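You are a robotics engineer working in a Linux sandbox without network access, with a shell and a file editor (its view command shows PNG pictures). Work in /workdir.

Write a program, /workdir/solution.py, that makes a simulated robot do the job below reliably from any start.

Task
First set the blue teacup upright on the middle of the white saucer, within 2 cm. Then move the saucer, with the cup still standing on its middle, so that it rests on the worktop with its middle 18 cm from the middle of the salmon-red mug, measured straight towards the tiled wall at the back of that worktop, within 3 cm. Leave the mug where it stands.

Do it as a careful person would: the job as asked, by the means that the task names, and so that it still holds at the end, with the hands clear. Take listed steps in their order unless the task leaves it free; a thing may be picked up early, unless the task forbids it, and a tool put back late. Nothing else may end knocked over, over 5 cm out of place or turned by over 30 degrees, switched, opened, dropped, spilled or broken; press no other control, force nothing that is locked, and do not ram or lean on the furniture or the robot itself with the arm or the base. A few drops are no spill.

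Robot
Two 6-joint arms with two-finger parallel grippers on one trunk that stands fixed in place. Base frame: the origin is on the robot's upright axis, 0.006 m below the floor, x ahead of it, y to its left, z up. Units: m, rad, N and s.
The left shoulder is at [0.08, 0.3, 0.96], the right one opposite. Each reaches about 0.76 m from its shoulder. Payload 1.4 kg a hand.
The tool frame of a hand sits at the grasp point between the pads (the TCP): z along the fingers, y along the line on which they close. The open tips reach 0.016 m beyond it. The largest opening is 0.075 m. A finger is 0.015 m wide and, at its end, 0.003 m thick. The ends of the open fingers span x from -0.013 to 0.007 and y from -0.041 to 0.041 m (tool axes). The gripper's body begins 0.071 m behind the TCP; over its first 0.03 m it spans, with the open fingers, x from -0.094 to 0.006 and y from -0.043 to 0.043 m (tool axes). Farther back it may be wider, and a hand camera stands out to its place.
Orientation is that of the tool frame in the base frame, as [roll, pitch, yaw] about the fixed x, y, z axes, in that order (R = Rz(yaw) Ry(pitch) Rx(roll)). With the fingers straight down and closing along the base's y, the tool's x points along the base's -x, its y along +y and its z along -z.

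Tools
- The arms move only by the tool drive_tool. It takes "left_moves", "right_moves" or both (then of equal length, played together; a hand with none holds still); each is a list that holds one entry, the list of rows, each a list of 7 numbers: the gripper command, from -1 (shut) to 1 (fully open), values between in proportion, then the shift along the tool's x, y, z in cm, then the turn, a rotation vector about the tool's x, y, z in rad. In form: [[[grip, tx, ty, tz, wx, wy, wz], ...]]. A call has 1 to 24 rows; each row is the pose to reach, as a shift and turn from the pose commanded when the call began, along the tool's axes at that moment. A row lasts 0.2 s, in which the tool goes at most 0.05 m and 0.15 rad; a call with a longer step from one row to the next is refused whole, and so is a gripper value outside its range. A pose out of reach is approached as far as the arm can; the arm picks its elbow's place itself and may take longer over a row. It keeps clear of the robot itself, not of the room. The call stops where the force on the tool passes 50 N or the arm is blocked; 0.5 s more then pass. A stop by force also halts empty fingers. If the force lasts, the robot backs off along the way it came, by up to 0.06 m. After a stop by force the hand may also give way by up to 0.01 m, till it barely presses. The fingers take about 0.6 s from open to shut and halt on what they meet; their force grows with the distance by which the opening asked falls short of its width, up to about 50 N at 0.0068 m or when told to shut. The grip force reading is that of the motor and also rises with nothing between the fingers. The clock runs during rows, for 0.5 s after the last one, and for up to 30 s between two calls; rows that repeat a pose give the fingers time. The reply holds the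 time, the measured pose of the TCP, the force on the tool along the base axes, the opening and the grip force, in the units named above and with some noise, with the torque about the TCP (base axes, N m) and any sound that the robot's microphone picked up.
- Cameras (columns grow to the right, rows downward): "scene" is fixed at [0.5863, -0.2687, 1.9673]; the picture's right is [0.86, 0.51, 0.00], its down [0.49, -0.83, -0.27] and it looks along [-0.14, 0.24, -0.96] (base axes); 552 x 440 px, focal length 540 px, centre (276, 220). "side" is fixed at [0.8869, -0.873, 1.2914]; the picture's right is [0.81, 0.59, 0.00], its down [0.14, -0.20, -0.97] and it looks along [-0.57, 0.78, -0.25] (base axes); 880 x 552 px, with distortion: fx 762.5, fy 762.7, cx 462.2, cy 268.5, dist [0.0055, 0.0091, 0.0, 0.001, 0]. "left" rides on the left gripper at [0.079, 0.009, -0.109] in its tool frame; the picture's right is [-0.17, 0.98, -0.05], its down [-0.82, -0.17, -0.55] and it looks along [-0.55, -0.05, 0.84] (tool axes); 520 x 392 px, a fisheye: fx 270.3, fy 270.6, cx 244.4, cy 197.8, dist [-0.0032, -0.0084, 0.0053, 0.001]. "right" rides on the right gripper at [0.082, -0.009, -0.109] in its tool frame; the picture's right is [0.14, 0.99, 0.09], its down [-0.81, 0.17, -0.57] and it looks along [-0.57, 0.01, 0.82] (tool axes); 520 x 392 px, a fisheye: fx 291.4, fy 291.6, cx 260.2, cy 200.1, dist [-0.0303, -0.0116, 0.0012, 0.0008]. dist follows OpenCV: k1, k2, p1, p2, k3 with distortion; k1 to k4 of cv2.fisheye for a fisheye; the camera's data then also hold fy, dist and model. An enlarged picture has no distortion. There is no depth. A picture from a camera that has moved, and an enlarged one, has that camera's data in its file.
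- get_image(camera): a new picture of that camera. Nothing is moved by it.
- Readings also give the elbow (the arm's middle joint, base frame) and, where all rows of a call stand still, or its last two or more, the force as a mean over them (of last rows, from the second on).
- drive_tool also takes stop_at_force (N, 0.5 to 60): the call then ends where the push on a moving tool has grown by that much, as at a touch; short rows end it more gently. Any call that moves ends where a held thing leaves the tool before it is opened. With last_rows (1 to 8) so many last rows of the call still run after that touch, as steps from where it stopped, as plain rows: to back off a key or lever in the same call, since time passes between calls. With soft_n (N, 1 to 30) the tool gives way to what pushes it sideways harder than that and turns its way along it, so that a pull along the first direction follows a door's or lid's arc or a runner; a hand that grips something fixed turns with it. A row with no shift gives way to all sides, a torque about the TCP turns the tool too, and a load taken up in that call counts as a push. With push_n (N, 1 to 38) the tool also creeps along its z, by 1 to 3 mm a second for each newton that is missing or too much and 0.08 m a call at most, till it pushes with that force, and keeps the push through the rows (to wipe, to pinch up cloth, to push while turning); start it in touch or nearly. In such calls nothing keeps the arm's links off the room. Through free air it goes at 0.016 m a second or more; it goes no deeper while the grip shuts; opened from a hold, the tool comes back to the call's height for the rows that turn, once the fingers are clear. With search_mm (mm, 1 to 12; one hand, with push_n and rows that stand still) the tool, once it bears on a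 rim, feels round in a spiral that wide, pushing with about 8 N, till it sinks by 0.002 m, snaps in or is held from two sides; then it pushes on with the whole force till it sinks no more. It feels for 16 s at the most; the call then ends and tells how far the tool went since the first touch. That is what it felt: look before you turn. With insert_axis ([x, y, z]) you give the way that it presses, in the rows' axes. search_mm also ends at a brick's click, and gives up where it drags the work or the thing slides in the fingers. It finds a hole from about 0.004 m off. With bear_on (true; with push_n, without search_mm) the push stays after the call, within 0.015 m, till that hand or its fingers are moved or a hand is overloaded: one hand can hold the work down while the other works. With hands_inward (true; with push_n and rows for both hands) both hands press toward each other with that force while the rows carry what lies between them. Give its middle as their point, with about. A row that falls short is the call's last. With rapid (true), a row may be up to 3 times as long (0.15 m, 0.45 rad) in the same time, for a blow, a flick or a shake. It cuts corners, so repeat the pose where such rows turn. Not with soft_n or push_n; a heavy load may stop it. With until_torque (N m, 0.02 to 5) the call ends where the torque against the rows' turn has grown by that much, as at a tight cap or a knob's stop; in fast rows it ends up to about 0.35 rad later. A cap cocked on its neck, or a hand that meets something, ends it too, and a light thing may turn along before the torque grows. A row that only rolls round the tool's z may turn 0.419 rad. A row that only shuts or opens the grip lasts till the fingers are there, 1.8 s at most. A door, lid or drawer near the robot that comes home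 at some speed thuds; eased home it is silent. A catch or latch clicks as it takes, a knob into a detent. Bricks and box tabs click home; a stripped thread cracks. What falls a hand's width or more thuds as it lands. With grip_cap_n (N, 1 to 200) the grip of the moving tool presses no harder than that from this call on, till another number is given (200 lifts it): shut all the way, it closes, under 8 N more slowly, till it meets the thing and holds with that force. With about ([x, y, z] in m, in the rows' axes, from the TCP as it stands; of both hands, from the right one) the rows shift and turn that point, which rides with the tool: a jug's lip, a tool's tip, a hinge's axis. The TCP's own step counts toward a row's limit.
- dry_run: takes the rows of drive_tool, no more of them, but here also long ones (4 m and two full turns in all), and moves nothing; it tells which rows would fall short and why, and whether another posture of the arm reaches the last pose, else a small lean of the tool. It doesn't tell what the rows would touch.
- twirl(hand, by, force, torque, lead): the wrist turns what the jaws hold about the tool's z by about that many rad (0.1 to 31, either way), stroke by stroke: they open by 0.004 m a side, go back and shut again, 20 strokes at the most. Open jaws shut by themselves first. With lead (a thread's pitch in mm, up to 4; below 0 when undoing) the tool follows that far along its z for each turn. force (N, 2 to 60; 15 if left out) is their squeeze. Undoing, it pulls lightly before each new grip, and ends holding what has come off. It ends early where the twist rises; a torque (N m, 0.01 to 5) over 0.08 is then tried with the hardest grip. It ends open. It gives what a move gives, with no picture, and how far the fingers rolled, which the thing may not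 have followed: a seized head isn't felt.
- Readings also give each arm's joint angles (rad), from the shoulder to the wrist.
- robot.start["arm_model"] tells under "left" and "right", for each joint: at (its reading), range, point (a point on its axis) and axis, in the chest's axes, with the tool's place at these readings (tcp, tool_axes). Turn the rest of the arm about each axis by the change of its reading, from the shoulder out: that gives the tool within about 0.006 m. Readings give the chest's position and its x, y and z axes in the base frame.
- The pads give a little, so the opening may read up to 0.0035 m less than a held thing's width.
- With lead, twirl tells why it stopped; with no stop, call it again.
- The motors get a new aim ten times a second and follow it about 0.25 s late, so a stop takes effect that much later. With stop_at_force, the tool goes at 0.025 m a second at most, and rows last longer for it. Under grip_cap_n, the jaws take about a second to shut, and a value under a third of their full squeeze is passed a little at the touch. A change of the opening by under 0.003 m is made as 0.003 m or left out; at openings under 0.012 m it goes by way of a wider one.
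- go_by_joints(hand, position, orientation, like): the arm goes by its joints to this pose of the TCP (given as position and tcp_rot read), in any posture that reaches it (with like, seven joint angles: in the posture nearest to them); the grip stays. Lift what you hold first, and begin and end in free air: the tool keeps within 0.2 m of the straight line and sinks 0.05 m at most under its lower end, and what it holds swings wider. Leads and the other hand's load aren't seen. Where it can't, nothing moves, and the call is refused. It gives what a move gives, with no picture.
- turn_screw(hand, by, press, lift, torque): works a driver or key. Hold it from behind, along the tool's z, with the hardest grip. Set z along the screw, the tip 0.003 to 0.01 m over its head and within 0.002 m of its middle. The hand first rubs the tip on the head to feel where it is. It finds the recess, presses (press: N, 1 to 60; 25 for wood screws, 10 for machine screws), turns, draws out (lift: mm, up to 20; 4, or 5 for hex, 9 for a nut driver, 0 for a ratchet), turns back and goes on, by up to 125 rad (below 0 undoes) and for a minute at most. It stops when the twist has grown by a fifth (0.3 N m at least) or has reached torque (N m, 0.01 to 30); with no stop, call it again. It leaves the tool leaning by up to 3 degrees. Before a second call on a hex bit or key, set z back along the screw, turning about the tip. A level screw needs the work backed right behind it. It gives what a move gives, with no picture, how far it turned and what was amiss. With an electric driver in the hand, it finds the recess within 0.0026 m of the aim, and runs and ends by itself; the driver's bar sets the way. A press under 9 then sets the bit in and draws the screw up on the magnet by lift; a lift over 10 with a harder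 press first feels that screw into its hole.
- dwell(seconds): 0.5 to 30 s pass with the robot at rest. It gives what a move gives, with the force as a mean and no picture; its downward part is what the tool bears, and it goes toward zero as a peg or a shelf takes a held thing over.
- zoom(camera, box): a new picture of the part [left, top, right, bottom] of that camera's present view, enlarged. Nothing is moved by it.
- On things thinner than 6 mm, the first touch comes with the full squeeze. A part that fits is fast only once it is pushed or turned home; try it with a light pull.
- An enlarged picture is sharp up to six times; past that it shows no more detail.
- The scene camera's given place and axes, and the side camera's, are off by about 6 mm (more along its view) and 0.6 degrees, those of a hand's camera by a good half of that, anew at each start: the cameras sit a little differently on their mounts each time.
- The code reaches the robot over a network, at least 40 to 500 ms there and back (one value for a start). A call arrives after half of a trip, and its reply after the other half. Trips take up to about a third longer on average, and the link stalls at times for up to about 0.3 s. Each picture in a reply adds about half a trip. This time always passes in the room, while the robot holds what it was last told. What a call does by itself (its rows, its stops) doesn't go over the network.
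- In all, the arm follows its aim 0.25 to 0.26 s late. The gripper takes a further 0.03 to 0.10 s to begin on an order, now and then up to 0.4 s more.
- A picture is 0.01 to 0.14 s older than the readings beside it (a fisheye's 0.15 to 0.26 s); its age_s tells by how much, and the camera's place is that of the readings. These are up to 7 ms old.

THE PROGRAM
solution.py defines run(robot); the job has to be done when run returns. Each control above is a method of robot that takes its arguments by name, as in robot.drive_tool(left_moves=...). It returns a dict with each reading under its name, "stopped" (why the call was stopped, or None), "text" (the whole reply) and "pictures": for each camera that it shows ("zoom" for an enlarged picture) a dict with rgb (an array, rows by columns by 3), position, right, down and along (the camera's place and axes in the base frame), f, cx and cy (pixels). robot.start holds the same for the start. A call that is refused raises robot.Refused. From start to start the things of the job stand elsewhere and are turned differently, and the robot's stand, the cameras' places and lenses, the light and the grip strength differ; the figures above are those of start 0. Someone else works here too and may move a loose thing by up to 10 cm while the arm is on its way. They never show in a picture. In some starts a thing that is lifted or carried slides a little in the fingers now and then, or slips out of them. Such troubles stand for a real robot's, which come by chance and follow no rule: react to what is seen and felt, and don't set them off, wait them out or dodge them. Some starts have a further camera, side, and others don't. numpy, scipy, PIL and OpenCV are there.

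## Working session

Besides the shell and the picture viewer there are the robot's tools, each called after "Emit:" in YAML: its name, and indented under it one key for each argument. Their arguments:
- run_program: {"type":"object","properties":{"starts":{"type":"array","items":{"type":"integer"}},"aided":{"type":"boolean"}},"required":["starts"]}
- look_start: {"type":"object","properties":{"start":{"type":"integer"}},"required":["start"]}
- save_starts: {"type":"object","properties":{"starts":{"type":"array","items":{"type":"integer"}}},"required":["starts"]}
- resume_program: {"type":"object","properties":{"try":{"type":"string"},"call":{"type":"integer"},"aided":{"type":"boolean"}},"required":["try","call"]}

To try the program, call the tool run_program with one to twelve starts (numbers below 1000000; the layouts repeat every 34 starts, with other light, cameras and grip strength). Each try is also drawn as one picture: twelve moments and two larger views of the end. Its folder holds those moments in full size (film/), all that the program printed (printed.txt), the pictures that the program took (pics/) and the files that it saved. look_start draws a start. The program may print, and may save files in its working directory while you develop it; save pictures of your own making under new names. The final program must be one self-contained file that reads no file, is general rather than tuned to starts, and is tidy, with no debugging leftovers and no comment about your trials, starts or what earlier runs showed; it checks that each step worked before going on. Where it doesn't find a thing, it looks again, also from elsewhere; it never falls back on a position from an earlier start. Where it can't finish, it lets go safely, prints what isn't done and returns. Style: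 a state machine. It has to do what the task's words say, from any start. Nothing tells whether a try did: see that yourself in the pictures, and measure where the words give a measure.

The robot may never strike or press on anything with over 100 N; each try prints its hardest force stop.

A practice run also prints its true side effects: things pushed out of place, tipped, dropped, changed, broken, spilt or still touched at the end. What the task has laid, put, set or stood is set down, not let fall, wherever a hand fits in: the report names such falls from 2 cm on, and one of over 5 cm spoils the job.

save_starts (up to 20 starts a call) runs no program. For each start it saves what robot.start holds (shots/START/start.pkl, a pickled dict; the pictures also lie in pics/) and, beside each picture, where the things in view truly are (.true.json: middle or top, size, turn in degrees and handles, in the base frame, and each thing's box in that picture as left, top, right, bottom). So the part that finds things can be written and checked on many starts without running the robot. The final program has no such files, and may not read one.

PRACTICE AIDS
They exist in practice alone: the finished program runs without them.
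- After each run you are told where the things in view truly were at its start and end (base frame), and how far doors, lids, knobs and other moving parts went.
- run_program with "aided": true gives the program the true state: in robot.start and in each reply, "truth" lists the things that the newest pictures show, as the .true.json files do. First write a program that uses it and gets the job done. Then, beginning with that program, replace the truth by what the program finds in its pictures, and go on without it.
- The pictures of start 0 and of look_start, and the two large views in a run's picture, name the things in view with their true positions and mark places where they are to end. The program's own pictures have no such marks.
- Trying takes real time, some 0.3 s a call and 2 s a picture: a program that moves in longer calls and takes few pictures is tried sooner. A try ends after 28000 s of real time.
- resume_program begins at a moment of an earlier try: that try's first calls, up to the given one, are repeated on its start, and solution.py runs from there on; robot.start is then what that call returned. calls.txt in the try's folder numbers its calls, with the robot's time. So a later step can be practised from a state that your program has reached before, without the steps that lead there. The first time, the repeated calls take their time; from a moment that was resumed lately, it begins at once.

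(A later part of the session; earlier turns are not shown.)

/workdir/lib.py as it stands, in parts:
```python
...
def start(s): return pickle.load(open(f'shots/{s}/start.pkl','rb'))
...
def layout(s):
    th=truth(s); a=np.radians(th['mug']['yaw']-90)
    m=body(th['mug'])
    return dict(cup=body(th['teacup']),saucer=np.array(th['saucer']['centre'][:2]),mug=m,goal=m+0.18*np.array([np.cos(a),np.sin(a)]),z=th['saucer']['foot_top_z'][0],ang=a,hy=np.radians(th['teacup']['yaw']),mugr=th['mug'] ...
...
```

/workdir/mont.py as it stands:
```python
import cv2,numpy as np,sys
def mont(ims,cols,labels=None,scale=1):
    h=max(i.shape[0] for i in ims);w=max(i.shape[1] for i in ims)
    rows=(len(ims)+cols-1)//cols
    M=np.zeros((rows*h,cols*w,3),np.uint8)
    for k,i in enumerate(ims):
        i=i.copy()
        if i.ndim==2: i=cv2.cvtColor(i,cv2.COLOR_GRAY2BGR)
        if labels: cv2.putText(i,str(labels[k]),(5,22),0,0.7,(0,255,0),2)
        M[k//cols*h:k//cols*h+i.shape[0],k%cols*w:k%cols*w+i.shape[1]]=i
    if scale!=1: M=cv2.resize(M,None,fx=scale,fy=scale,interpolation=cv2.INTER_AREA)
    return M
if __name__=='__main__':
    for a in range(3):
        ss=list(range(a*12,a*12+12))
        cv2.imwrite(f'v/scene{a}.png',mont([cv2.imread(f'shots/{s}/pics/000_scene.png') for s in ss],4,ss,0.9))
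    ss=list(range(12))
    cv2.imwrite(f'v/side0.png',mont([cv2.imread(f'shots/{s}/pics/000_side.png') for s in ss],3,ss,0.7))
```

View /workdir/v/top.png

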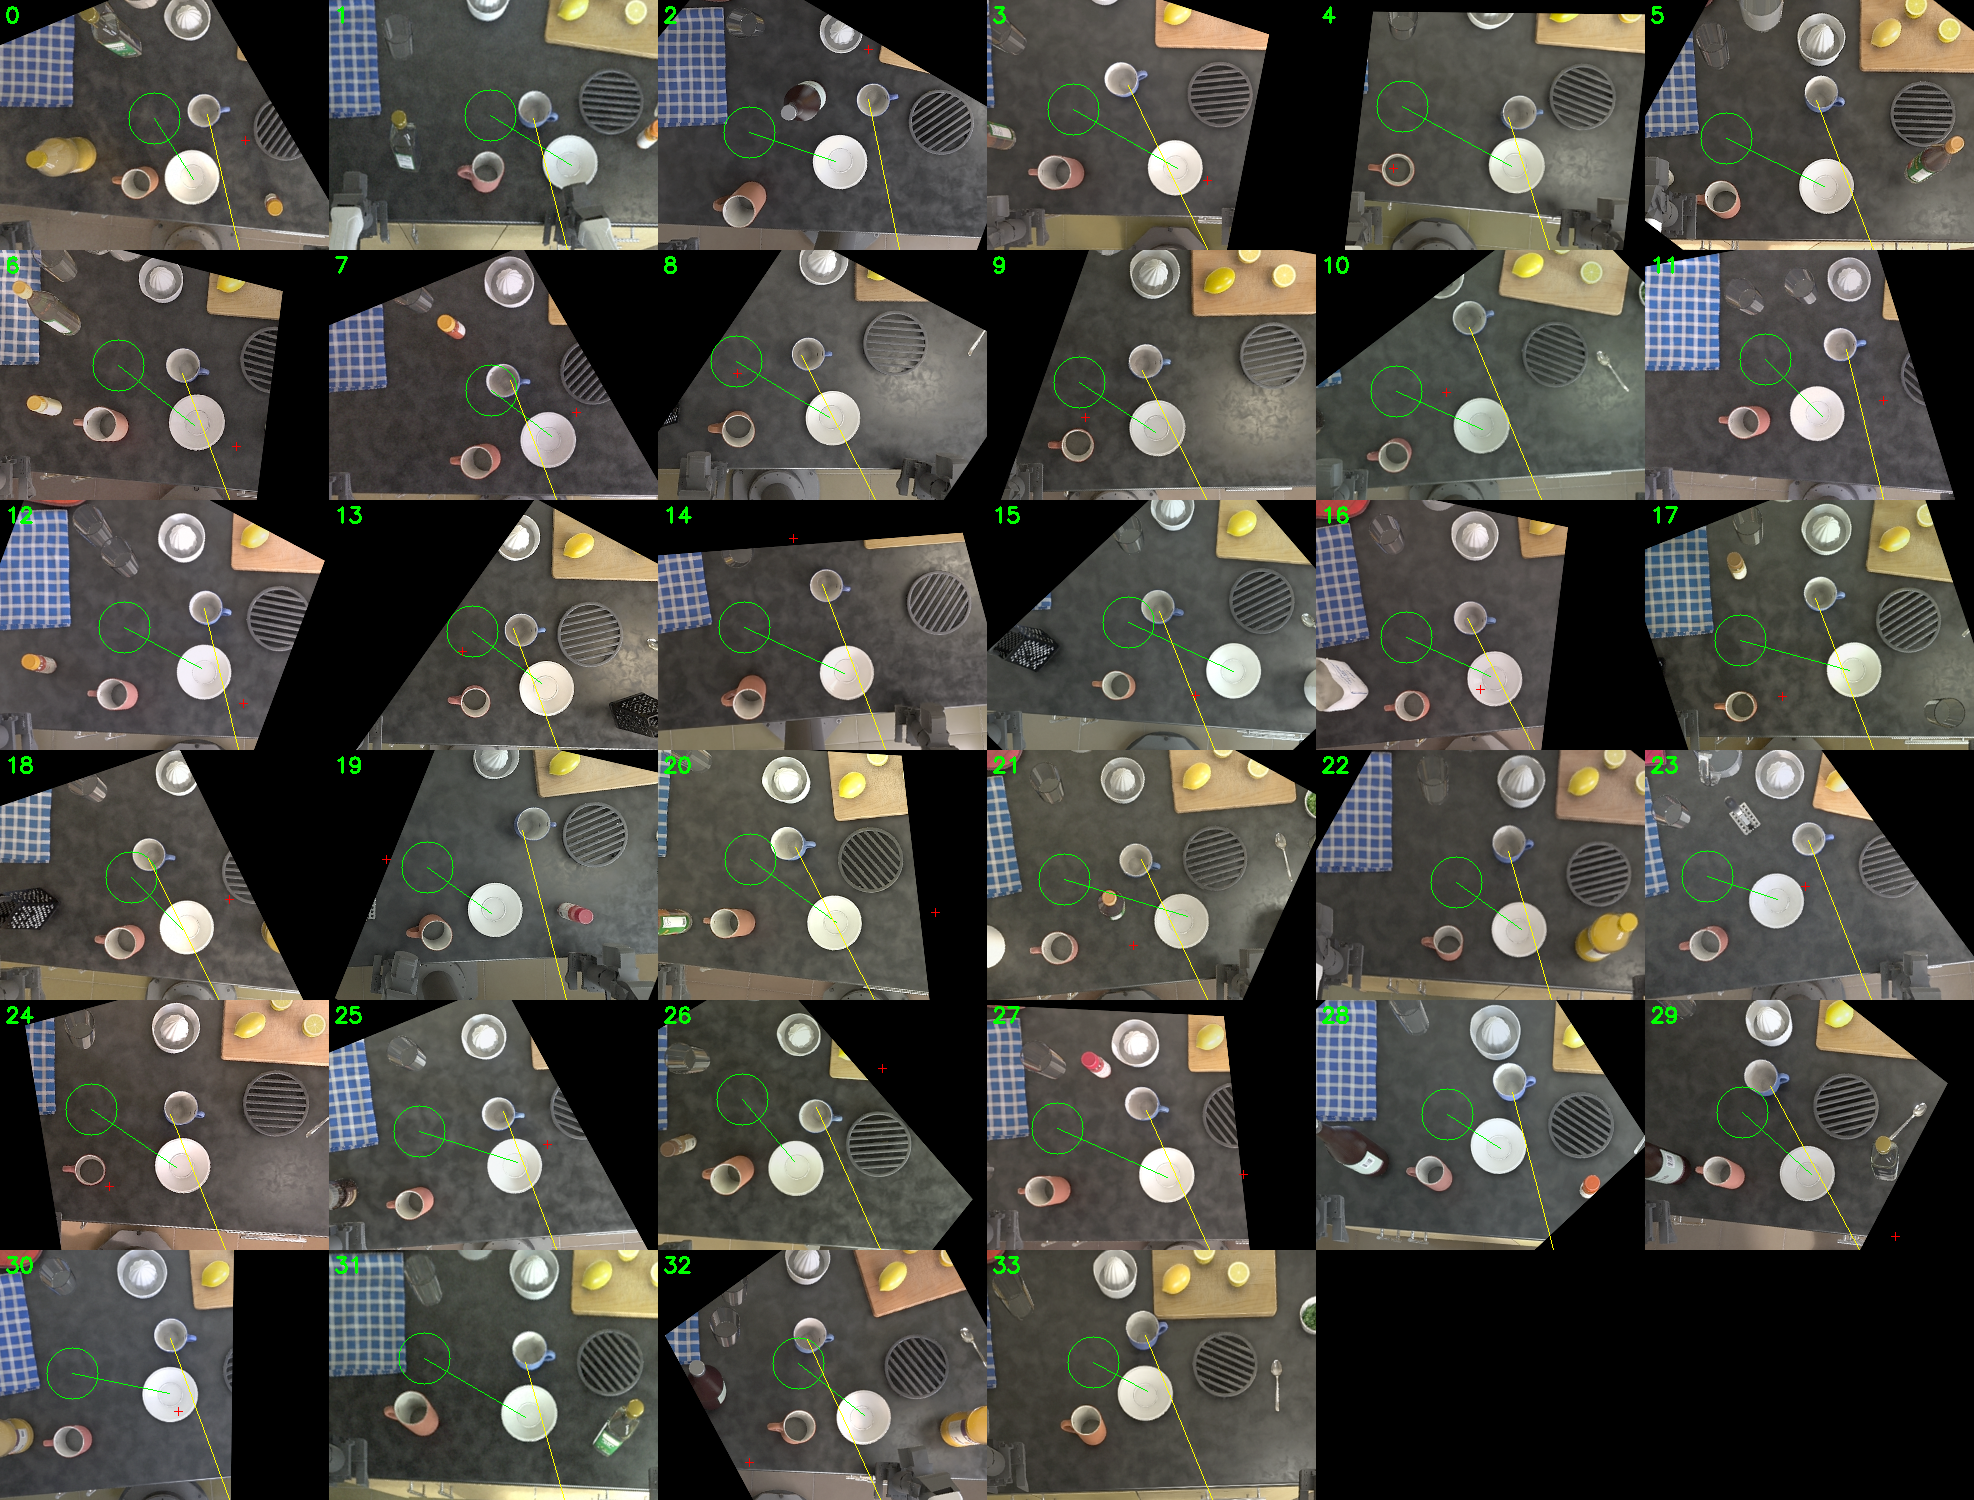

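```bash
cd /workdir; ls runs/003_start0 runs/003_start0/pics runs/003_start0/film; head -c 4200 runs/003_start0/printed.txt | tail -c 2700; python -c "
from lib import *
fs=sorted(glob.glob('runs/003_start0/pics/*zoom*.png'));print(fs)
ims=[cv2.imread(f) for f in fs]; print([i.shape for i in ims])
cv2.imwrite('v/a.png',mont(ims[:4],2))
"; cat runs/003_start0/pics/*zoom*[^e].json; cat runs/003_start0/calls.txt
```

```text
runs/003_start0:
calls.txt
film
film.png
pics
printed.txt
solution.py

runs/003_start0/film:
00_0s.png
01_0s.png
02_0s.png
03_0s.png
04_0s.png
05_0s.png
06_3s.png
07_3s.png
08_3s.png
09_3s.png
10_3s.png
11_3s.png

runs/003_start0/pics:
000_left.json
000_left.png
000_right.json
000_right.png
000_scene.json
000_scene.png
000_side.json
000_side.png
001_zoom.json
001_zoom.png
002_zoom.json
002_zoom.png
003_zoom.json
003_zoom.png
004_zoom.json
004_zoom.png
005_zoom.json
005_zoom.png
006_zoom.json
006_zoom.png
007_zoom.json
007_zoom.png

{'stopped': None, '4.99 times; it has an f, cx and cy of its own': '', 'truth': [{'name': 'teacup', 'centre': [0.66, -0.175, 0.946], 'size': [0.112, 0.086, 0.062], 'yaw': -86.0, 'tilt': 0, 'foot_top_z': [0.915, 0.977], 'handles': [[0.663, -0.227, 0.956]]}, {'name': 'saucer', 'centre': [0.477, -0.122, 0.925], 'size': [0.15, 0.148, 0.02], 'yaw': -28.0, 'tilt': 0, 'foot_top_z': [0.915, 0.935]}, {'name': 'deep worktop', 'top': [0.881, -0.154, 0.916], 'size': [1.24, 0.54], 'yaw': -97.0}, {'name': 'lid', 'centre': [0.403, -0.345, 1.01], 'size': [0.039, 0.039, 0.018], 'yaw': -160.0, 'tilt': 0, 'foot_top_z': [1.001, 1.019]}, {'name': 'spice jar', 'centre': [0.403, -0.345, 0.965], 'size': [0.043, 0.043, 0.1], 'yaw': -160.0, 'tilt': 0, 'foot_top_z': [0.915, 1.015]}, {'name': 'squash bottle', 'centre': [0.545, 0.195, 1.029], 'size': [0.096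, 0.094, 0.228], 'yaw': -151.0, 'tilt': 0, 'foot_top_z': [0.915, 1.143]}, {'name': 'squash bottle cap', 'centre': [0.545, 0.195, 1.139], 'size': [0.038, 0.038, 0.016], 'yaw': -151.0, 'tilt': 0, 'foot_top_z': [1.131, 1.147]}, {'name': 'mug', 'centre': [0.473, 0.029, 0.961], 'size': [0.112, 0.075, 0.092], 'yaw': 83.0, 'tilt': 0, 'foot_top_z': [0.915, 1.007], 'handles': [[0.479, 0.081, 0.969]]}, {'name': 'teaspoon', 'centre': [0.571, -0.545, 0.923], 'size': [0.14, 0.029, 0.014], 'yaw': 34.0, 'tilt': 0, 'foot_top_z': [0.915, 0.93], 'handles': [[0.555, -0.555, 0.922]]}, {'name': 'top drawer unit drawer', 'centre': [0.526, -0.446, 0.784], 'handles': [[0.283, -0.418, 0.802]], 'moves': 'slides', 'axis': [-0.99, 0.12, 0.0], 'now': 0.0, 'shut_open': [0.0, 0.475]}, {'name': 'trivet', 'centre': [0.61, -0.384, 0.924], 'size': [0.18, 0.18, 0.018], 'yaw': -37.0, 'tilt': 0, 'foot_top_z': [0.915, 0.933]}]}
{'position': array([ 0.8869, -0.873 ,  1.2914]), 'right': array([0.8079, 0.5893, 0.    ]), 'down': array([ 0.1446, -0.1983, -0.9694]), 'along': array([-0.5713,  0.7832, -0.2454]), 'f': 3804.4, 'cx': -793.4, 'cy': -455.6, 'age_s': 0.088, 'rgb': (548, 880, 3)}
{'position': array([ 0.5863, -0.2687,  1.9673]), 'right': array([0.8627, 0.5058, 0.    ]), 'down': array([ 0.4865, -0.8297, -0.2736]), 'along': array([-0.1384,  0.236 , -0.9618]), 'f': 1080.4, 'cx': 208.0, 'cy': 100.0, 'age_s': 0.092, 'rgb': (440, 552, 3)}
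{'position': array([ 0.5863, -0.2687,  1.9673]), 'right': array([0.8627, 0.5058, 0.    ]), 'down': array([ 0.4865, -0.8297, -0.2736]), 'along': array([-0.1384,  0.236 , -0.9618]), 'f': 540.2, 'cx': 276.0, 'cy': 220.0, 'age_s': 0.091, 'rgb': (440, 552, 3)}
{'position': array([ 0.1555, -0.4716,  1.1447]), 'right': array([-0.1374,  0.9858, -0.0965]), 'down': array([0.8084, 0.1679, 0.5642]), 'along': array([ 5.724e-01, -4.000e-04, -8.200e-0['runs/003_start0/pics/001_zoom.png', 'runs/003_start0/pics/002_zoom.png', 'runs/003_start0/pics/003_zoom.png', 'runs/003_start0/pics/004_zoom.png', 'runs/003_start0/pics/005_zoom.png', 'runs/003_start0/pics/006_zoom.png', 'runs/003_start0/pics/007_zoom.png']
[(548, 880, 3), (548, 880, 3), (548, 880, 3), (548, 880, 3), (440, 552, 3), (440, 552, 3), (520, 520, 3)]
1 0.1 s zoom
2 0.3 s zoom
3 0.5 s zoom
4 0.7 s zoom
5 0.9 s zoom
6 1.1 s zoom
7 1.2 s zoom
8 2.2 s drive_tool
9 2.3 s dry_run
10 3.4 s dwellcat: 'runs/003_start0/pics/*zoom*[^e].json': No such file or directory
```

View /workdir/v/a.png

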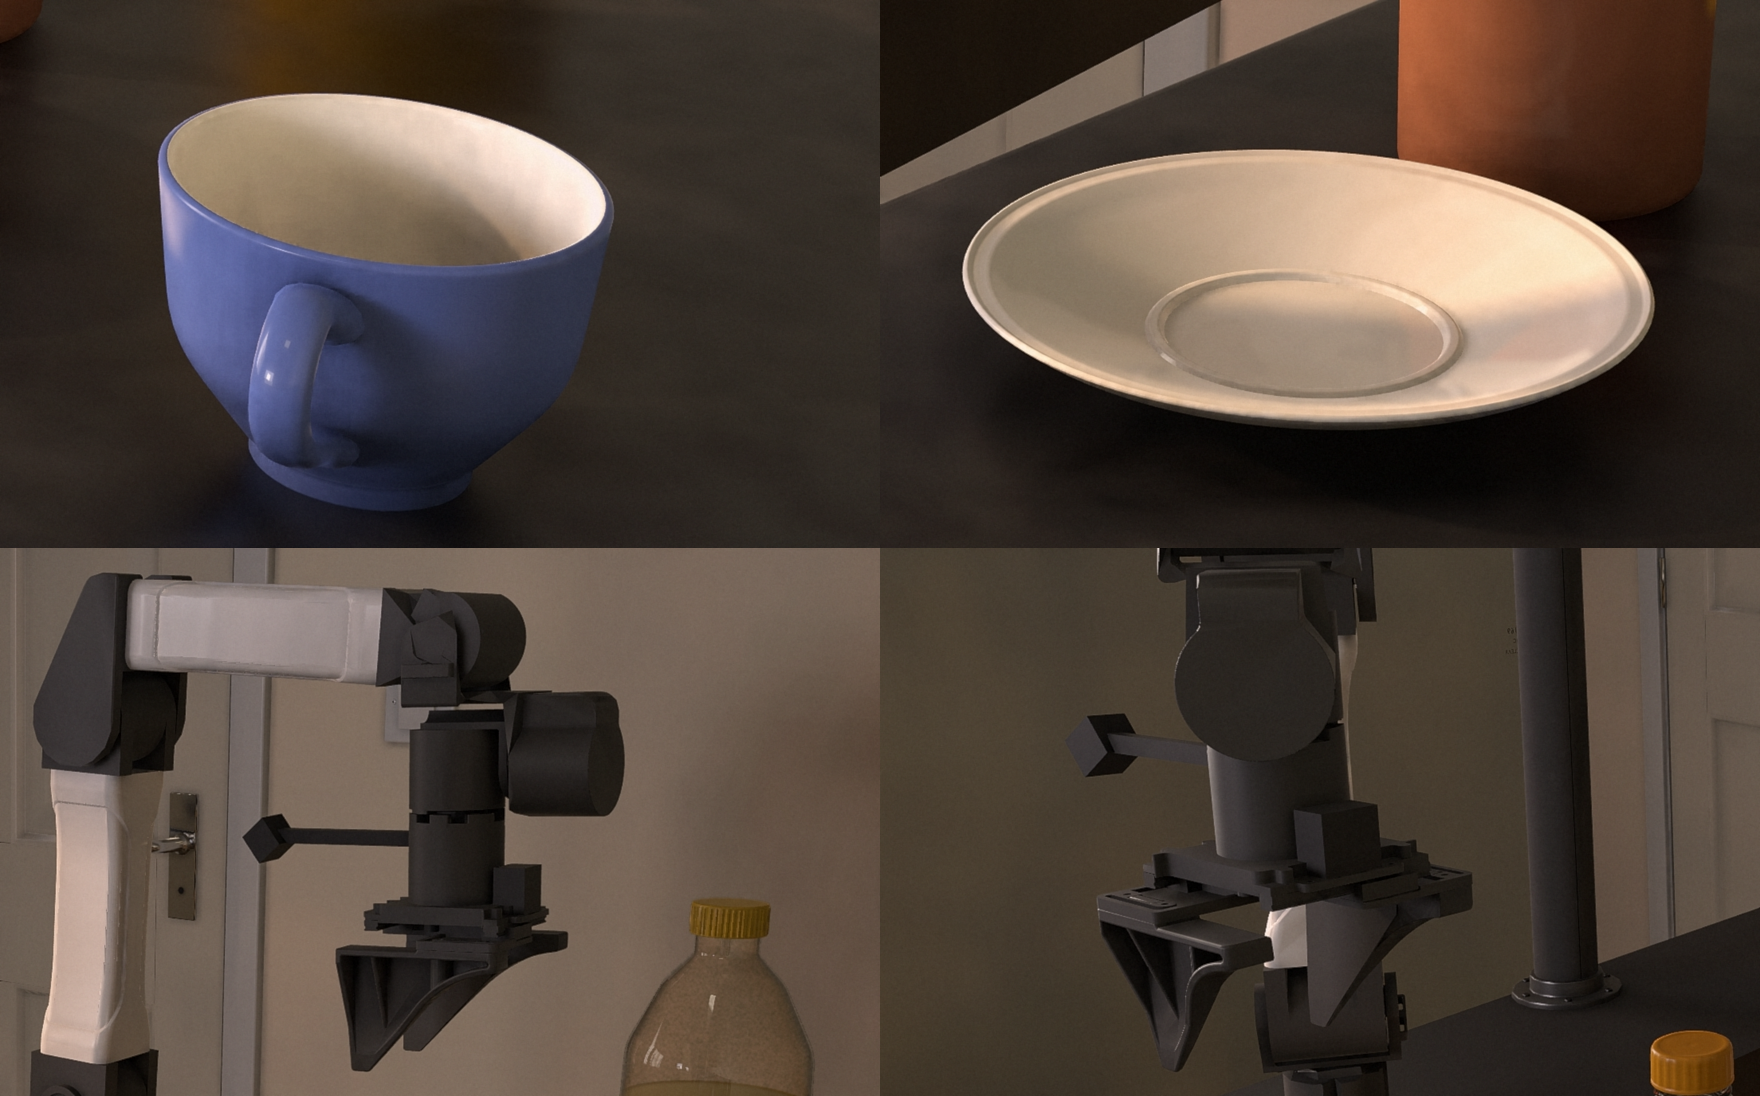

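```bash
cd /workdir; python -c "
from lib import *
for s in list(range(8))+[34,35]:
  st=start(s)
  for h in ['left','right']:
    m=st['arm_model'][h];P=np.array(m['point']);A=np.array(m['axis']);T=np.array(m['tool_axes']);t=np.array(m['tcp']);q=m['at']
    u=np.cross(A[4],A[5]); f=P[4]-P[3]; up=P[3]-P[1]
    print(s,h,np.round([np.linalg.norm(up),np.linalg.norm(f),np.arccos(f@up/np.linalg.norm(f)/np.linalg.norm(up))-q[3],abs((P[5]-P[4])@u),(t-P[5])@T[2],(t-P[6])@T[0],(t-P[6])@T[1]],4),st[h+'_position'],st[h+'_joint angles'], round(layout(s)['z'],3))
    c=st['pictures'][h]
    from scipy.spatial.transform import Rotation as Ro
    R=Ro.from_euler('xyz',st[h+'_tcp_rot']).as_matrix()
    print('      cam',np.round(R.T@(c['position']-st[h+'_position']),3),np.round(R.T@c['along'],2),np.round(R.T@c['right'],2),c['f'],c.get('model'),c['rgb'].shape)
print()
for s in range(40):
  st=start(s); print(s,st['left_position'],st['right_position'],np.round(st['pictures']['side']['position'],2),[np.round(Ro.from_euler('xyz',st[h+'_tcp_rot']).as_matrix().T@(st['pictures'][h]['position']-st[h+'_position']),3) for h in ('left','right')])
"
```

```text
0 left [ 0.264   0.2523 -0.2405  0.0741  0.1663  0.0441 -0.    ] [0.3054, 0.2996, 1.0326] [0.005, 0.086, 0.0, 1.527, 1.531, 1.576, -0.005] 0.915
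      cam [ 0.078  0.008 -0.108] [-0.55 -0.05  0.84] [-0.17  0.98 -0.05] 270.3 fisheye (392, 520, 3)
0 right [ 0.264   0.2523 -0.2399  0.0739  0.1664  0.044   0.    ] [0.2367, -0.4626, 1.0343] [-0.632, 0.024, 0.0, 1.585, 1.529, 1.578, -0.627] 0.915
      cam [ 0.081 -0.011 -0.11 ] [-0.57  0.01  0.82] [0.14 0.99 0.09] 291.4 fisheye (392, 520, 3)
1 left [ 0.264   0.2523 -0.2401  0.0741  0.1663  0.044  -0.    ] [0.3059, 0.3007, 0.8847] [-0.007, 0.138, 0.0, 2.065, 0.937, 1.564, -0.007] 0.911
      cam [ 0.086  0.012 -0.108] [-0.65 -0.02  0.76] [-0.02  1.    0.  ] 276.8 fisheye (392, 520, 3)
1 right [ 2.640e-01  2.522e-01 -2.405e-01  7.410e-02  1.663e-01  4.400e-02
  1.000e-04] [0.2961, -0.2469, 0.8841] [0.192, 0.134, 0.0, 2.073, 0.944, 1.578, 0.188] 0.911
      cam [ 0.084 -0.007 -0.111] [-0.59  0.06  0.8 ] [ 0.07  1.   -0.02] 282.2 fisheye (392, 520, 3)
2 left [ 0.264   0.2523 -0.2403  0.074   0.1664  0.044   0.    ] [0.3059, 0.3004, 1.0332] [-0.005, 0.082, 0.0, 1.527, 1.527, 1.564, -0.005] 0.906
      cam [ 0.08   0.008 -0.104] [-0.66 -0.05  0.75] [-0.02  1.    0.05] 289.7 fisheye (392, 520, 3)
2 right [ 0.264   0.2523 -0.24    0.074   0.1663  0.0441 -0.    ] [0.2368, -0.4636, 1.0345] [-0.632, 0.023, 0.0, 1.585, 1.527, 1.58, -0.628] 0.906
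      cam [ 0.084 -0.004 -0.111] [-0.57  0.04  0.82] [ 0.06  1.   -0.01] 278.1 fisheye (392, 520, 3)
3 left [ 0.264   0.2522 -0.2404  0.0741  0.1662  0.0441 -0.    ] [0.3049, 0.3001, 0.8848] [-0.003, 0.138, 0.0, 2.066, 0.939, 1.564, -0.003] 0.911
      cam [ 0.083  0.008 -0.11 ] [-0.68 -0.05  0.74] [-0.08  1.   -0.01] 291.4 fisheye (392, 520, 3)
3 right [ 2.640e-01  2.522e-01 -2.401e-01  7.400e-02  1.663e-01  4.400e-02
  1.000e-04] [0.3055, -0.3024, 0.8843] [-0.005, 0.138, 0.0, 2.066, 0.937, 1.576, -0.007] 0.911
      cam [ 0.08  -0.005 -0.108] [-0.57  0.01  0.82] [0.06 1.   0.04] 273.7 fisheye (392, 520, 3)
4 left [ 2.640e-01  2.522e-01 -2.404e-01  7.400e-02  1.663e-01  4.400e-02
  1.000e-04] [0.3072, 0.298, 0.8844] [0.005, 0.136, 0.0, 2.065, 0.93, 1.564, -0.005] 0.907
      cam [ 0.083  0.005 -0.109] [-0.64 -0.08  0.76] [-0.07  1.    0.05] 283.2 fisheye (392, 520, 3)
4 right [ 0.264   0.2522 -0.2401  0.074   0.1663  0.044   0.    ] [0.3055, -0.3017, 0.8842] [-0.005, 0.138, 0.0, 2.066, 0.935, 1.571, -0.005] 0.907
      cam [ 0.081 -0.005 -0.106] [-0.6   0.11  0.79] [ 0.09  0.99 -0.07] 300.4 fisheye (392, 520, 3)
5 left [ 0.264   0.2522 -0.2402  0.074   0.1664  0.044  -0.    ] [0.3055, 0.3004, 1.0332] [-0.005, 0.084, 0.0, 1.525, 1.531, 1.566, -0.005] 0.902
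      cam [ 0.08   0.008 -0.11 ] [-0.6  -0.03  0.8 ] [-0.09  1.   -0.03] 292.6 fisheye (392, 520, 3)
5 right [ 0.264   0.2522 -0.2404  0.074   0.1663  0.044   0.    ] [0.2362, -0.4625, 1.0337] [-0.632, 0.026, 0.0, 1.587, 1.531, 1.578, -0.625] 0.902
      cam [ 0.08  -0.014 -0.109] [-0.54  0.06  0.84] [ 0.07  1.   -0.03] 302.1 fisheye (392, 520, 3)
6 left [ 0.264   0.2523 -0.2401  0.074   0.1662  0.044   0.    ] [0.3062, 0.3027, 1.033] [-0.005, 0.084, 0.0, 1.525, 1.529, 1.578, -0.005] 0.917
      cam [ 0.08   0.001 -0.105] [-0.56 -0.07  0.82] [-0.19  0.98 -0.05] 292.1 fisheye (392, 520, 3)
6 right [ 0.264   0.2522 -0.2405  0.074   0.1662  0.044  -0.    ] [0.2365, -0.4633, 1.0348] [-0.632, 0.023, 0.0, 1.585, 1.529, 1.581, -0.627] 0.917
      cam [ 0.08  -0.014 -0.106] [-0.55  0.09  0.83] [ 0.04  1.   -0.09] 291.4 fisheye (392, 520, 3)
7 left [ 0.264   0.2523 -0.24    0.0739  0.1664  0.044   0.    ] [0.3055, 0.3001, 1.0333] [0.005, 0.082, 0.0, 1.525, 1.531, 1.578, -0.005] 0.905
      cam [ 0.079  0.01  -0.107] [-0.55 -0.07  0.83] [-0.18  0.98 -0.04] 296.6 fisheye (392, 520, 3)
7 right [ 2.640e-01  2.522e-01 -2.404e-01  7.410e-02  1.663e-01  4.400e-02
  1.000e-04] [0.2363, -0.4629, 1.0346] [-0.632, 0.023, 0.0, 1.585, 1.529, 1.58, -0.627] 0.905
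      cam [ 0.083 -0.009 -0.111] [-0.58  0.09  0.81] [ 0.12  0.99 -0.02] 293.1 fisheye (392, 520, 3)
34 left [ 0.264   0.2523 -0.2401  0.0739  0.1663  0.044   0.    ] [0.3054, 0.2996, 1.0326] [-0.005, 0.086, 0.0, 1.527, 1.531, 1.562, -0.005] 0.915
      cam [ 0.077  0.01  -0.106] [-0.57 -0.12  0.81] [-0.05  0.99  0.11] 280.5 fisheye (392, 520, 3)
34 right [ 0.264   0.2523 -0.2399  0.0739  0.1664  0.044  -0.    ] [0.2366, -0.4627, 1.0342] [-0.632, 0.024, 0.0, 1.585, 1.529, 1.578, -0.627] 0.915
      cam [ 0.083 -0.007 -0.11 ] [-0.67  0.05  0.75] [0.13 0.99 0.06] 273.6 fisheye (392, 520, 3)
35 left [ 0.264   0.2523 -0.2401  0.074   0.1663  0.044  -0.    ] [0.3057, 0.2996, 0.8858] [0.007, 0.134, 0.0, 2.063, 0.941, 1.576, -0.007] 0.911
      cam [ 0.077  0.01  -0.106] [-0.59 -0.08  0.8 ] [-0.15  0.99 -0.02] 282.2 fisheye (392, 520, 3)
35 right [ 0.264   0.2522 -0.2401  0.074   0.1663  0.044  -0.    ] [0.2967, -0.247, 0.8846] [0.192, 0.133, 0.0, 2.073, 0.944, 1.578, 0.185] 0.911
      cam [ 0.085 -0.009 -0.111] [-0.56  0.09  0.82] [ 0.05  1.   -0.07] 289.7 fisheye (392, 520, 3)

0 [0.3054, 0.2996, 1.0326] [0.2367, -0.4626, 1.0343] [ 0.89 -0.87  1.29] [array([ 0.078,  0.008, -0.108]), array([ 0.081, -0.011, -0.11 ])]
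1 [0.3059, 0.3007, 0.8847] [0.2961, -0.2469, 0.8841] [ 1.07 -0.57  1.41] [array([ 0.086,  0.012, -0.108]), array([ 0.084, -0.007, -0.111])]
2 [0.3059, 0.3004, 1.0332] [0.2368, -0.4636, 1.0345] [ 0.87 -0.9   1.27] [array([ 0.08 ,  0.008, -0.104]), array([ 0.084, -0.004, -0.111])]
3 [0.3049, 0.3001, 0.8848] [0.3055, -0.3024, 0.8843] [0.66 0.81 1.35] [array([ 0.083,  0.008, -0.11 ]), array([ 0.08 , -0.005, -0.108])]
4 [0.3072, 0.298, 0.8844] [0.3055, -0.3017, 0.8842] [ 0.98 -0.68  1.34] [array([ 0.083,  0.005, -0.109]), array([ 0.081, -0.005, -0.106])]
5 [0.3055, 0.3004, 1.0332] [0.2362, -0.4625, 1.0337] [0.84 0.73 1.23] [array([ 0.08 ,  0.008, -0.11 ]), array([ 0.08 , -0.014, -0.109])]
6 [0.3062, 0.3027, 1.033] [0.2365, -0.4633, 1.0348] [ 0.83 -1.23  1.37] [array([ 0.08 ,  0.001, -0.105]), array([ 0.08 , -0.014, -0.106])]
7 [0.3055, 0.3001, 1.0333] [0.2363, -0.4629, 1.0346] [ 0.68 -0.91  1.23] [array([ 0.079,  0.01 , -0.107]), array([ 0.083, -0.009, -0.111])]
8 [0.3056, 0.3005, 0.8845] [0.3058, -0.3016, 0.8844] [ 0.59 -0.78  1.4 ] [array([ 0.081,  0.012, -0.105]), array([ 0.085, -0.007, -0.11 ])]
9 [0.3054, 0.3001, 1.0336] [0.2355, -0.4593, 1.0349] [1.01 0.53 1.42] [array([ 0.079,  0.01 , -0.11 ]), array([ 0.084, -0.005, -0.107])]
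10 [0.3029, 0.3008, 1.0322] [0.2372, -0.4623, 1.0345] [ 0.84 -0.93  1.25] [array([ 0.078,  0.008, -0.109]), array([ 0.087, -0.007, -0.11 ])]
11 [0.3027, 0.2978, 1.0326] [0.238, -0.4624, 1.0345] [ 0.42 -0.92  1.43] [array([ 0.077,  0.004, -0.104]), array([ 0.086, -0.007, -0.106])]
12 [0.3052, 0.3014, 1.033] [0.2365, -0.4624, 1.0339] [1.   0.56 1.44] [array([ 0.078,  0.007, -0.106]), array([ 0.079, -0.005, -0.107])]
13 [0.313, 0.302, 1.0321] [0.2378, -0.4612, 1.0337] [ 0.86 -0.82  1.36] [array([ 0.076,  0.013, -0.106]), array([ 0.087, -0.005, -0.111])]
14 [0.2378, 0.4608, 1.0337] [0.3072, -0.2975, 0.8849] [0.43 0.95 1.45] [array([ 0.086,  0.011, -0.11 ]), array([ 0.079, -0.003, -0.106])]
15 [0.305, 0.2994, 1.0331] [0.2364, -0.4625, 1.0346] [ 0.87 -0.82  1.45] [array([ 0.083,  0.013, -0.105]), array([ 0.089, -0.005, -0.111])]
16 [0.2367, 0.4624, 1.0341] [0.2923, -0.3774, 0.8844] [ 1.06 -0.58  1.44] [array([ 0.077,  0.011, -0.105]), array([ 0.085, -0.009, -0.111])]
17 [0.3053, 0.3019, 1.0329] [0.2364, -0.4632, 1.0346] [ 0.87 -0.88  1.31] [array([ 0.078,  0.002, -0.104]), array([ 0.084, -0.004, -0.109])]
18 [0.3056, 0.2992, 1.0329] [0.2365, -0.4621, 1.0342] [ 0.97 -0.81  1.25] [array([ 0.082,  0.002, -0.109]), array([ 0.085, -0.011, -0.112])]
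19 [0.2992, 0.2449, 0.8852] [0.308, -0.3026, 0.8848] [ 0.51 -0.83  1.37] [array([ 0.079,  0.012, -0.11 ]), array([ 0.079, -0.012, -0.107])]
20 [0.3069, 0.2993, 1.0323] [0.2365, -0.4622, 1.0343] [ 0.7  -0.95  1.36] [array([ 0.079,  0.002, -0.106]), array([ 0.082, -0.005, -0.111])]
21 [0.2369, 0.4631, 1.0346] [0.3055, -0.2981, 0.8842] [0.95 0.85 1.32] [array([ 0.079,  0.011, -0.11 ]), array([ 0.081, -0.009, -0.111])]
22 [0.3062, 0.3004, 1.0332] [0.2366, -0.462, 1.0341] [1.08 0.47 1.44] [array([ 0.084,  0.012, -0.106]), array([ 0.083, -0.014, -0.109])]
23 [0.2382, 0.4615, 1.0341] [0.3059, -0.3025, 0.8845] [0.89 0.94 1.27] [array([ 0.086,  0.005, -0.11 ]), array([ 0.083, -0.009, -0.107])]
24 [0.3038, 0.3004, 1.0324] [0.2367, -0.4631, 1.0343] [ 1.   -0.78  1.35] [array([ 0.076,  0.009, -0.104]), array([ 0.086, -0.009, -0.108])]
25 [0.3072, 0.2981, 1.0329] [0.2367, -0.4626, 1.0344] [ 0.84 -0.84  1.38] [array([ 0.083,  0.001, -0.108]), array([ 0.083, -0.013, -0.107])]
26 [0.3065, 0.3026, 1.0333] [0.2383, -0.4611, 1.0343] [ 0.52 -0.93  1.42] [array([ 0.086,  0.012, -0.109]), array([ 0.083, -0.009, -0.111])]
27 [0.3065, 0.3001, 1.0325] [0.2427, -0.4673, 1.0346] [ 0.87 -0.82  1.39] [array([ 0.083,  0.002, -0.108]), array([ 0.083, -0.007, -0.109])]
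28 [0.306, 0.3015, 1.033] [0.2378, -0.4611, 1.0336] [ 0.86 -0.9   1.37] [array([ 0.082,  0.011, -0.106]), array([ 0.081, -0.007, -0.106])]
29 [0.3056, 0.3027, 1.0331] [0.2379, -0.4614, 1.0337] [1.02 0.59 1.36] [array([ 0.08 ,  0.001, -0.109]), array([ 0.085, -0.01 , -0.111])]
30 [0.2367, 0.4629, 1.0342] [0.2924, -0.379, 0.8844] [ 0.86 -0.8   1.36] [array([ 0.076,  0.008, -0.105]), array([ 0.087, -0.003, -0.108])]
31 [0.3057, 0.3012, 1.0331] [0.2367, -0.4632, 1.0347] [ 0.87 -0.87  1.28] [array([ 0.084,  0.004, -0.106]), array([ 0.085, -0.013, -0.111])]
32 [0.3053, 0.2987, 0.8845] [0.2982, -0.2442, 0.8839] [ 0.8  -0.72  1.38] [array([ 0.081,  0.008, -0.106]), array([ 0.085, -0.012, -0.111])]
33 [0.3056, 0.302, 1.033] [0.2394, -0.4654, 1.0347] [ 0.77 -0.88  1.44] [array([ 0.084,  0.004, -0.106]), array([ 0.078, -0.009, -0.107])]
34 [0.3054, 0.2996, 1.0326] [0.2366, -0.4627, 1.0342] [ 0.54 -0.93  1.42] [array([ 0.077,  0.01 , -0.106]), array([ 0.083, -0.007, -0.11 ])]
35 [0.3057, 0.2996, 0.8858] [0.2967, -0.247, 0.8846] [ 0.86 -0.78  1.28] [array([ 0.077,  0.01 , -0.106]), array([ 0.085, -0.009, -0.111])]
36 [0.3064, 0.3027, 1.0329] [0.2368, -0.463, 1.0349] [ 0.86 -0.87  1.38] [array([ 0.082,  0.012, -0.11 ]), array([ 0.086, -0.005, -0.107])]
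37 [0.3043, 0.3014, 0.8839] [0.3035, -0.2979, 0.8842] [1.1  0.63 1.26] [array([ 0.078,  0.01 , -0.108]), array([ 0.084, -0.015, -0.107])]
38 [0.3073, 0.3029, 0.8845] [0.305, -0.3005, 0.884] [1.16 0.5  1.23] [array([ 0.077,  0.012, -0.108]), array([ 0.082, -0.003, -0.107])]
39 [0.3054, 0.3008, 1.0334] [0.2362, -0.463, 1.0344] [1.03 0.54 1.45] [array([ 0.079,  0.003, -0.106]), array([ 0.078, -0.011, -0.108])]
```

```bash
cd /workdir; mkdir -p dev; cat > dev/base.py <<'E'
import numpy as np, cv2, pickle
from scipy.spatial.transform import Rotation as Ro
np.set_printoptions(precision=4,suppress=True,linewidth=200)
BASE={'left':np.array([0.06,0.3,0.96]),'right':np.array([0.06,-0.3,0.96])}
UP,FORE,BEND,W1,W2,OFF=0.264,0.2523,0.2402,0.074,0.1663,0.044
def tool_rot(az,tilt,roll):
    return Ro.from_euler('ZYZ',[az,np.pi-tilt,roll]).as_matrix()
def ik(hand,p,R):
    Q=p-W2*R[:,2]-OFF*R[:,0]-BASE[hand]
    az=np.arctan2(Q[1],Q[0]); r=np.array([np.cos(az),np.sin(az),0]); n=np.array([-r[1],r[0],0])
    psi=-np.arcsin(R[:,2]@n); th=np.arctan2(R[:,2]@r,R[2,2])%(2*np.pi)
    u=np.sin(th)*r+np.array([0,0,np.cos(th)]); x0=np.cross(n,u); y0=np.cross(R[:,2],x0)
    roll=np.arctan2(R[:,0]@y0,R[:,0]@x0)
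    W=Q-W1*u; a=W@r-0.02; b=W[2]; d=np.hypot(a,b)
    e=np.arccos(np.clip((d*d-UP**2-FORE**2)/(2*UP*FORE),-1,1))
    q2=np.arctan2(a,b)-np.arctan2(FORE*np.sin(e),UP+FORE*np.cos(e)); q4=e+BEND
    s=1 if hand=='right' else -1
    return np.array([s*az,q2,0,q4,th-q2-q4,np.pi/2+s*psi,s*roll]),d
def proj(c,P):
    P=np.asarray(P,float); d=P-np.array(c['position'])
    x=d@np.array(c['right']);y=d@np.array(c['down']);z=d@np.array(c['along'])
    return np.stack([c['cx']+c['f']*x/z,c['cy']+c['f']*y/z],-1)
class Arm:
    def __init__(s,robot,hand):
        s.robot=robot;s.hand=hand;s.read(robot.start);s.cp,s.cR=s.p.copy(),s.R.copy();s.grip=s.open/0.0375-1
    def read(s,r):
        h=s.hand;s.r=r;s.p=np.array(r[h+'_position']);s.R=Ro.from_euler('xyz',r[h+'_tcp_rot']).as_matrix();s.open=r[h+'_opening'];s.f=np.array(r[h+'_contact_force']);s.q=np.array(r[h+'_joint angles'])
    def log(s,tag):
        r=s.r
        extra=[l for l in r['text'].split('\n') if not l.startswith(('left_','right_','chest','clock')) and 'allow a turn' not in l]
        print(f"{tag} t={r['clock']} p={s.p} err={np.round((s.p-s.cp)*1000,1)} rot={np.round(np.degrees(Ro.from_matrix(s.cR.T@s.R).as_rotvec()),1)} f={s.f} open={s.open} gf={r[s.hand+'_grasp_force']}",r['stopped'] or '',extra or '')
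    def joints(s,p,R,tag='J'):
        q,d=ik(s.hand,np.array(p),R)
        r=s.robot.go_by_joints(hand=s.hand,position=[float(x) for x in p],orientation=[float(x) for x in Ro.from_matrix(R).as_euler('xyz')],like=[float(x) for x in q])
        s.read(r);s.cp=np.array(p,float);s.cR=R;s.log(tag)
    def move(s,p=None,R=None,opening=None,step=0.03,turn=0.12,hold=0,tag='M',**kw):
        p=s.cp if p is None else np.array(p,float);R=s.cR if R is None else R
        g0=s.grip
        if opening is not None: s.grip=opening/0.0375-1
        w=Ro.from_matrix(s.cR.T@R).as_rotvec()
        n=int(max(1,np.ceil(np.linalg.norm(p-s.cp)/step),np.ceil(np.linalg.norm(w)/turn)))
        poses=[(s.cp+(p-s.cp)*k/n,s.cR@Ro.from_rotvec(w*k/n).as_matrix()) for k in range(1,n+1)]+[(p,R)]*hold
        for i in range(0,len(poses),24):
            ch=poses[i:i+24]
            rows=[[float(s.grip)]+(100*s.cR.T@(a-s.cp)).tolist()+Ro.from_matrix(s.cR.T@b).as_rotvec().tolist() for a,b in ch]
            r=s.robot.drive_tool(**{s.hand+'_moves':[rows]},**kw);s.read(r);s.cp,s.cR=ch[-1]
            if r['stopped']: break
        s.log(tag)
        if r['stopped']: s.cp,s.cR=s.p.copy(),s.R.copy()
def zoom(robot,cam,P,size):
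    c=CAMS[cam];uv=proj(c,P);h=size/2*c['f']/np.linalg.norm(np.array(P)-c['position']);H,W=c['rgb'].shape[:2];w=h*W/H
    b=[max(0,uv[0]-w),max(0,uv[1]-h),min(W,uv[0]+w),min(H,uv[1]+h)]
    try: return robot.zoom(camera=cam,box=[int(x) for x in b])
    except robot.Refused as e: print(e)
CAMS={}
def things(r): return {t['name']:t for t in r['truth']}
def body(t):
    y=np.radians(t['yaw']); o=0.013 if t['name']=='teacup' else (t['size'][0]-t['size'][1])/2
    return np.array(t['centre'][:2])-o*np.array([np.cos(y),np.sin(y)])
def show(r,names=('teacup','saucer')):
    T=things(r)
    print('    TRUTH',[(n,np.round(body(T[n]),3).tolist(),T[n]['yaw'],T[n]['tilt'],T[n]['foot_top_z']) for n in names if n in T])
E
cat > dev/e1.py <<'E'
def run(robot):
    CAMS.update(robot.start['pictures']);T=things(robot.start);z0=T['saucer']['foot_top_z'][0]
    A=Arm(robot,'right');d=np.radians
    c=CAMS['side']
    P=np.array([0.5,-0.3,1.15]); v=P-c['position']; az=np.arctan2(v[1],v[0])-np.pi/2; el=np.arctan2(-v[2],np.hypot(*v[:2]))
    for roll in (-el,-el+np.pi/2):
        A.joints(P+0.1*np.array([np.cos(az),np.sin(az),0]),tool_rot(az,np.pi/2,roll)); print(A.q, ik('right',A.p,A.R))
        r=zoom(robot,'side',P,0.24); pickle.dump((A.p,A.R,r['pictures']['zoom']),open(f'g{roll>0}.pkl','wb'))
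    A.move(opening=0.0,hold=2)
    r=zoom(robot,'side',P,0.24); pickle.dump((A.p,A.R,r['pictures']['zoom']),open(f'gshut.pkl','wb'))
    robot.get_image(camera='right')
    A.move(opening=0.025,hold=2)
    r=zoom(robot,'side',P,0.24); pickle.dump((A.p,A.R,r['pictures']['zoom']),open(f'ghalf.pkl','wb'))
    cup=body(T['teacup']); v=cup-BASE['right'][:2]; az=np.arctan2(v[1],v[0]); u=np.array([np.cos(az),np.sin(az),0])
    for tilt,roll,back,h in [(55,0,0.05,0.16),(55,0,0.02,0.11),(60,90,0.07,0.13),(60,-90,0.07,0.13)]:
        R=tool_rot(az,d(tilt),d(roll));p=np.r_[cup,z0+h]-back*u
        A.move(p,R); robot.get_image(camera='right')
    for r in (0.66,0.68,0.69,0.70,0.71,0.72):
        p=np.r_[BASE['right'][:2],z0+0.13]+u*r
        A.move(p); print(ik('right',p,A.cR),A.q)
    A.move(p-0.1*u)
E
cat dev/base.py dev/e1.py > solution.py
```

```text
(no output)
```

Emit:
run_program:
  starts: [24]
  aided: true

```text
start 24: the program ran to its end; ended at 35 s after 25 calls; force stops 0; side effects: none; picture: runs/004_start24/film.png
truly, at the start (base frame, m): teacup middle [0.656, -0.071, 0.948], turned -104.0 degrees; saucer middle [0.51, -0.073, 0.927], turned -86.0 degrees; deep worktop top [0.876, -0.077, 0.917], turned -93.0 degrees; mug middle [0.496, 0.193, 0.964], turned 87.0 degrees; top drawer unit drawer middle [0.539, -0.39, 0.786], slid to 0.0 (shut 0.0, open 0.475); juice glass middle [0.624, -0.581, 0.959], turned -41.0 degrees; teaspoon middle [0.64, -0.469, 0.924], turned -48.0 degrees
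truly, at the end (base frame, m): teacup middle [0.656, -0.071, 0.948], turned -104.0 degrees; saucer middle [0.51, -0.073, 0.927], turned -86.0 degrees; deep worktop top [0.876, -0.077, 0.917], turned -93.0 degrees; mug middle [0.496, 0.193, 0.964], turned 87.0 degrees; trivet middle [0.681, -0.326, 0.926], turned -93.0 degrees; lemon juicer middle [0.879, -0.048, 0.956], turned -41.0 degrees; lemon middle [0.882, -0.243, 0.962], turned -63.0 degrees; tumbler middle [0.868, 0.205, 0.963], turned -43.0 degrees; top drawer unit drawer middle [0.539, -0.39, 0.786], slid to 0.0 (shut 0.0, open 0.475); wooden board middle [0.91, -0.355, 0.925], turned -93.0 degrees; lemon half middle [0.952, -0.327, 0.95], turned -43.0 degrees; teaspoon middle [0.64, -0.469, 0.924], turned -48.0 degrees; lemon half middle [0.881, -0.413, 0.95], turned -93.0 degrees
truly, parts that move: top drawer unit drawer slides from 0 (shut) to 475 (open) mm: 0 at the start, 0 to 0 on the way, 0 at the end
0.025 gf=0.1  
M t=12.3 p=[ 0.6127 -0.079   1.081 ] err=[-0.1 -1.9  4. ] rot=[ 0.  -0.8  0.5] f=[-6.9 -3.2 -3.8] open=0.025 gf=0.1  
M t=14.0 p=[ 0.6378 -0.0676  1.0363] err=[-2.8 -1.7  9.3] rot=[ 0.  -0.7  0.5] f=[ 1.5 -0.7  1.8] open=0.025 gf=0.0  
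M t=18.1 p=[ 0.5937 -0.0833  1.0388] err=[-0.5  1.3 -8.2] rot=[ 0.9  0.1 -0.3] f=[-1.1  1.8 -1.7] open=0.025 gf=0.3  
M t=25.8 p=[ 0.5968 -0.0853  1.0413] err=[ 2.6 -0.7 -5.7] rot=[-1.   0.2  0.2] f=[6.5 3.2 1.4] open=0.025 gf=0.1  
M t=27.7 p=[ 0.6696 -0.0519  1.0506] err=[-2.5  1.3  3.6] rot=[ 0.5 -0.   0.2] f=[-12.7  -5.2  -2.7] open=0.025 gf=0.1  
(array([ 0.4684,  0.7608,  0.    ,  0.9865,  0.3486,  1.6444, -1.5282]), np.float64(0.48078774467554114)) [ 0.473  0.747  0.     1.004  0.337  1.649 -1.524]
M t=28.8 p=[ 0.6883 -0.045   1.053 ] err=[-2.4  0.7  6. ] rot=[0.7 0.  0.2] f=[-13.   -6.7  -3.6] open=0.025 gf=0.0  
(array([ 0.4652,  0.8875,  0.    ,  0.762 ,  0.4464,  1.6417, -1.5298]), np.float64(0.498838394340663)) [ 0.469  0.869  0.     0.78   0.433  1.646 -1.524]
M t=29.8 p=[ 0.6976 -0.0407  1.0539] err=[-2.3  1.2  6.9] rot=[0.7 0.1 0.3] f=[-12.   -5.6  -4.7] open=0.025 gf=0.0  
(array([ 0.4637,  0.9742,  0.    ,  0.6012,  0.5205,  1.6404, -1.5305]), np.float64(0.5079183246007476)) [ 0.468  0.955  0.     0.618  0.51   1.646 -1.524]
M t=30.8 p=[ 0.7073 -0.0374  1.0533] err=[-1.9  0.8  6.3] rot=[0.8 0.  0.2] f=[-6.3 -2.2  1.3] open=0.025 gf=0.0  
(array([ 0.4623,  1.1584,  0.    ,  0.2402,  0.6972,  1.6392, -1.5312]), np.float64(0.5170321099074906)) [ 0.466  1.115  0.     0.311  0.656  1.644 -1.525]
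M t=31.8 p=[ 0.7073 -0.0372  1.0537] err=[-11.2  -2.7   6.7] rot=[0.8 0.  0.2] f=[-2.  -0.5  0. ] open=0.025 gf=0.0  ['right hand out of reach, approached as far as the arm can: row 1 (row 1: the arm is stretched; short by 0.01 m and 0.0 rad)']
(array([ 0.4609,  1.166 ,  0.    ,  0.2402,  0.6895,  1.638 , -1.5319]), np.float64(0.5261779952673007)) [ 0.466  1.122  0.     0.297  0.663  1.644 -1.525]
M t=32.8 p=[ 0.7082 -0.0368  1.0531] err=[-19.5  -6.1   6.1] rot=[0.9 0.  0.3] f=[-1.1 -1.4  1.9] open=0.025 gf=0.1  ['right hand out of reach, approached as far as the arm can: row 1 (row 1: the arm is stretched; short by 0.01 m and 0.0 rad)']
(array([ 0.4596,  1.1733,  0.    ,  0.2402,  0.6821,  1.6368, -1.5326]), np.float64(0.5353543394045044)) [ 0.466  1.136  0.     0.271  0.672  1.644 -1.527]
M t=34.5 p=[ 0.6197 -0.077   1.037 ] err=[-15.3  -8.9 -10. ] rot=[-0.9 -0.  -0. ] f=[9.6 4.6 2. ] open=0.025 gf=0.1
```

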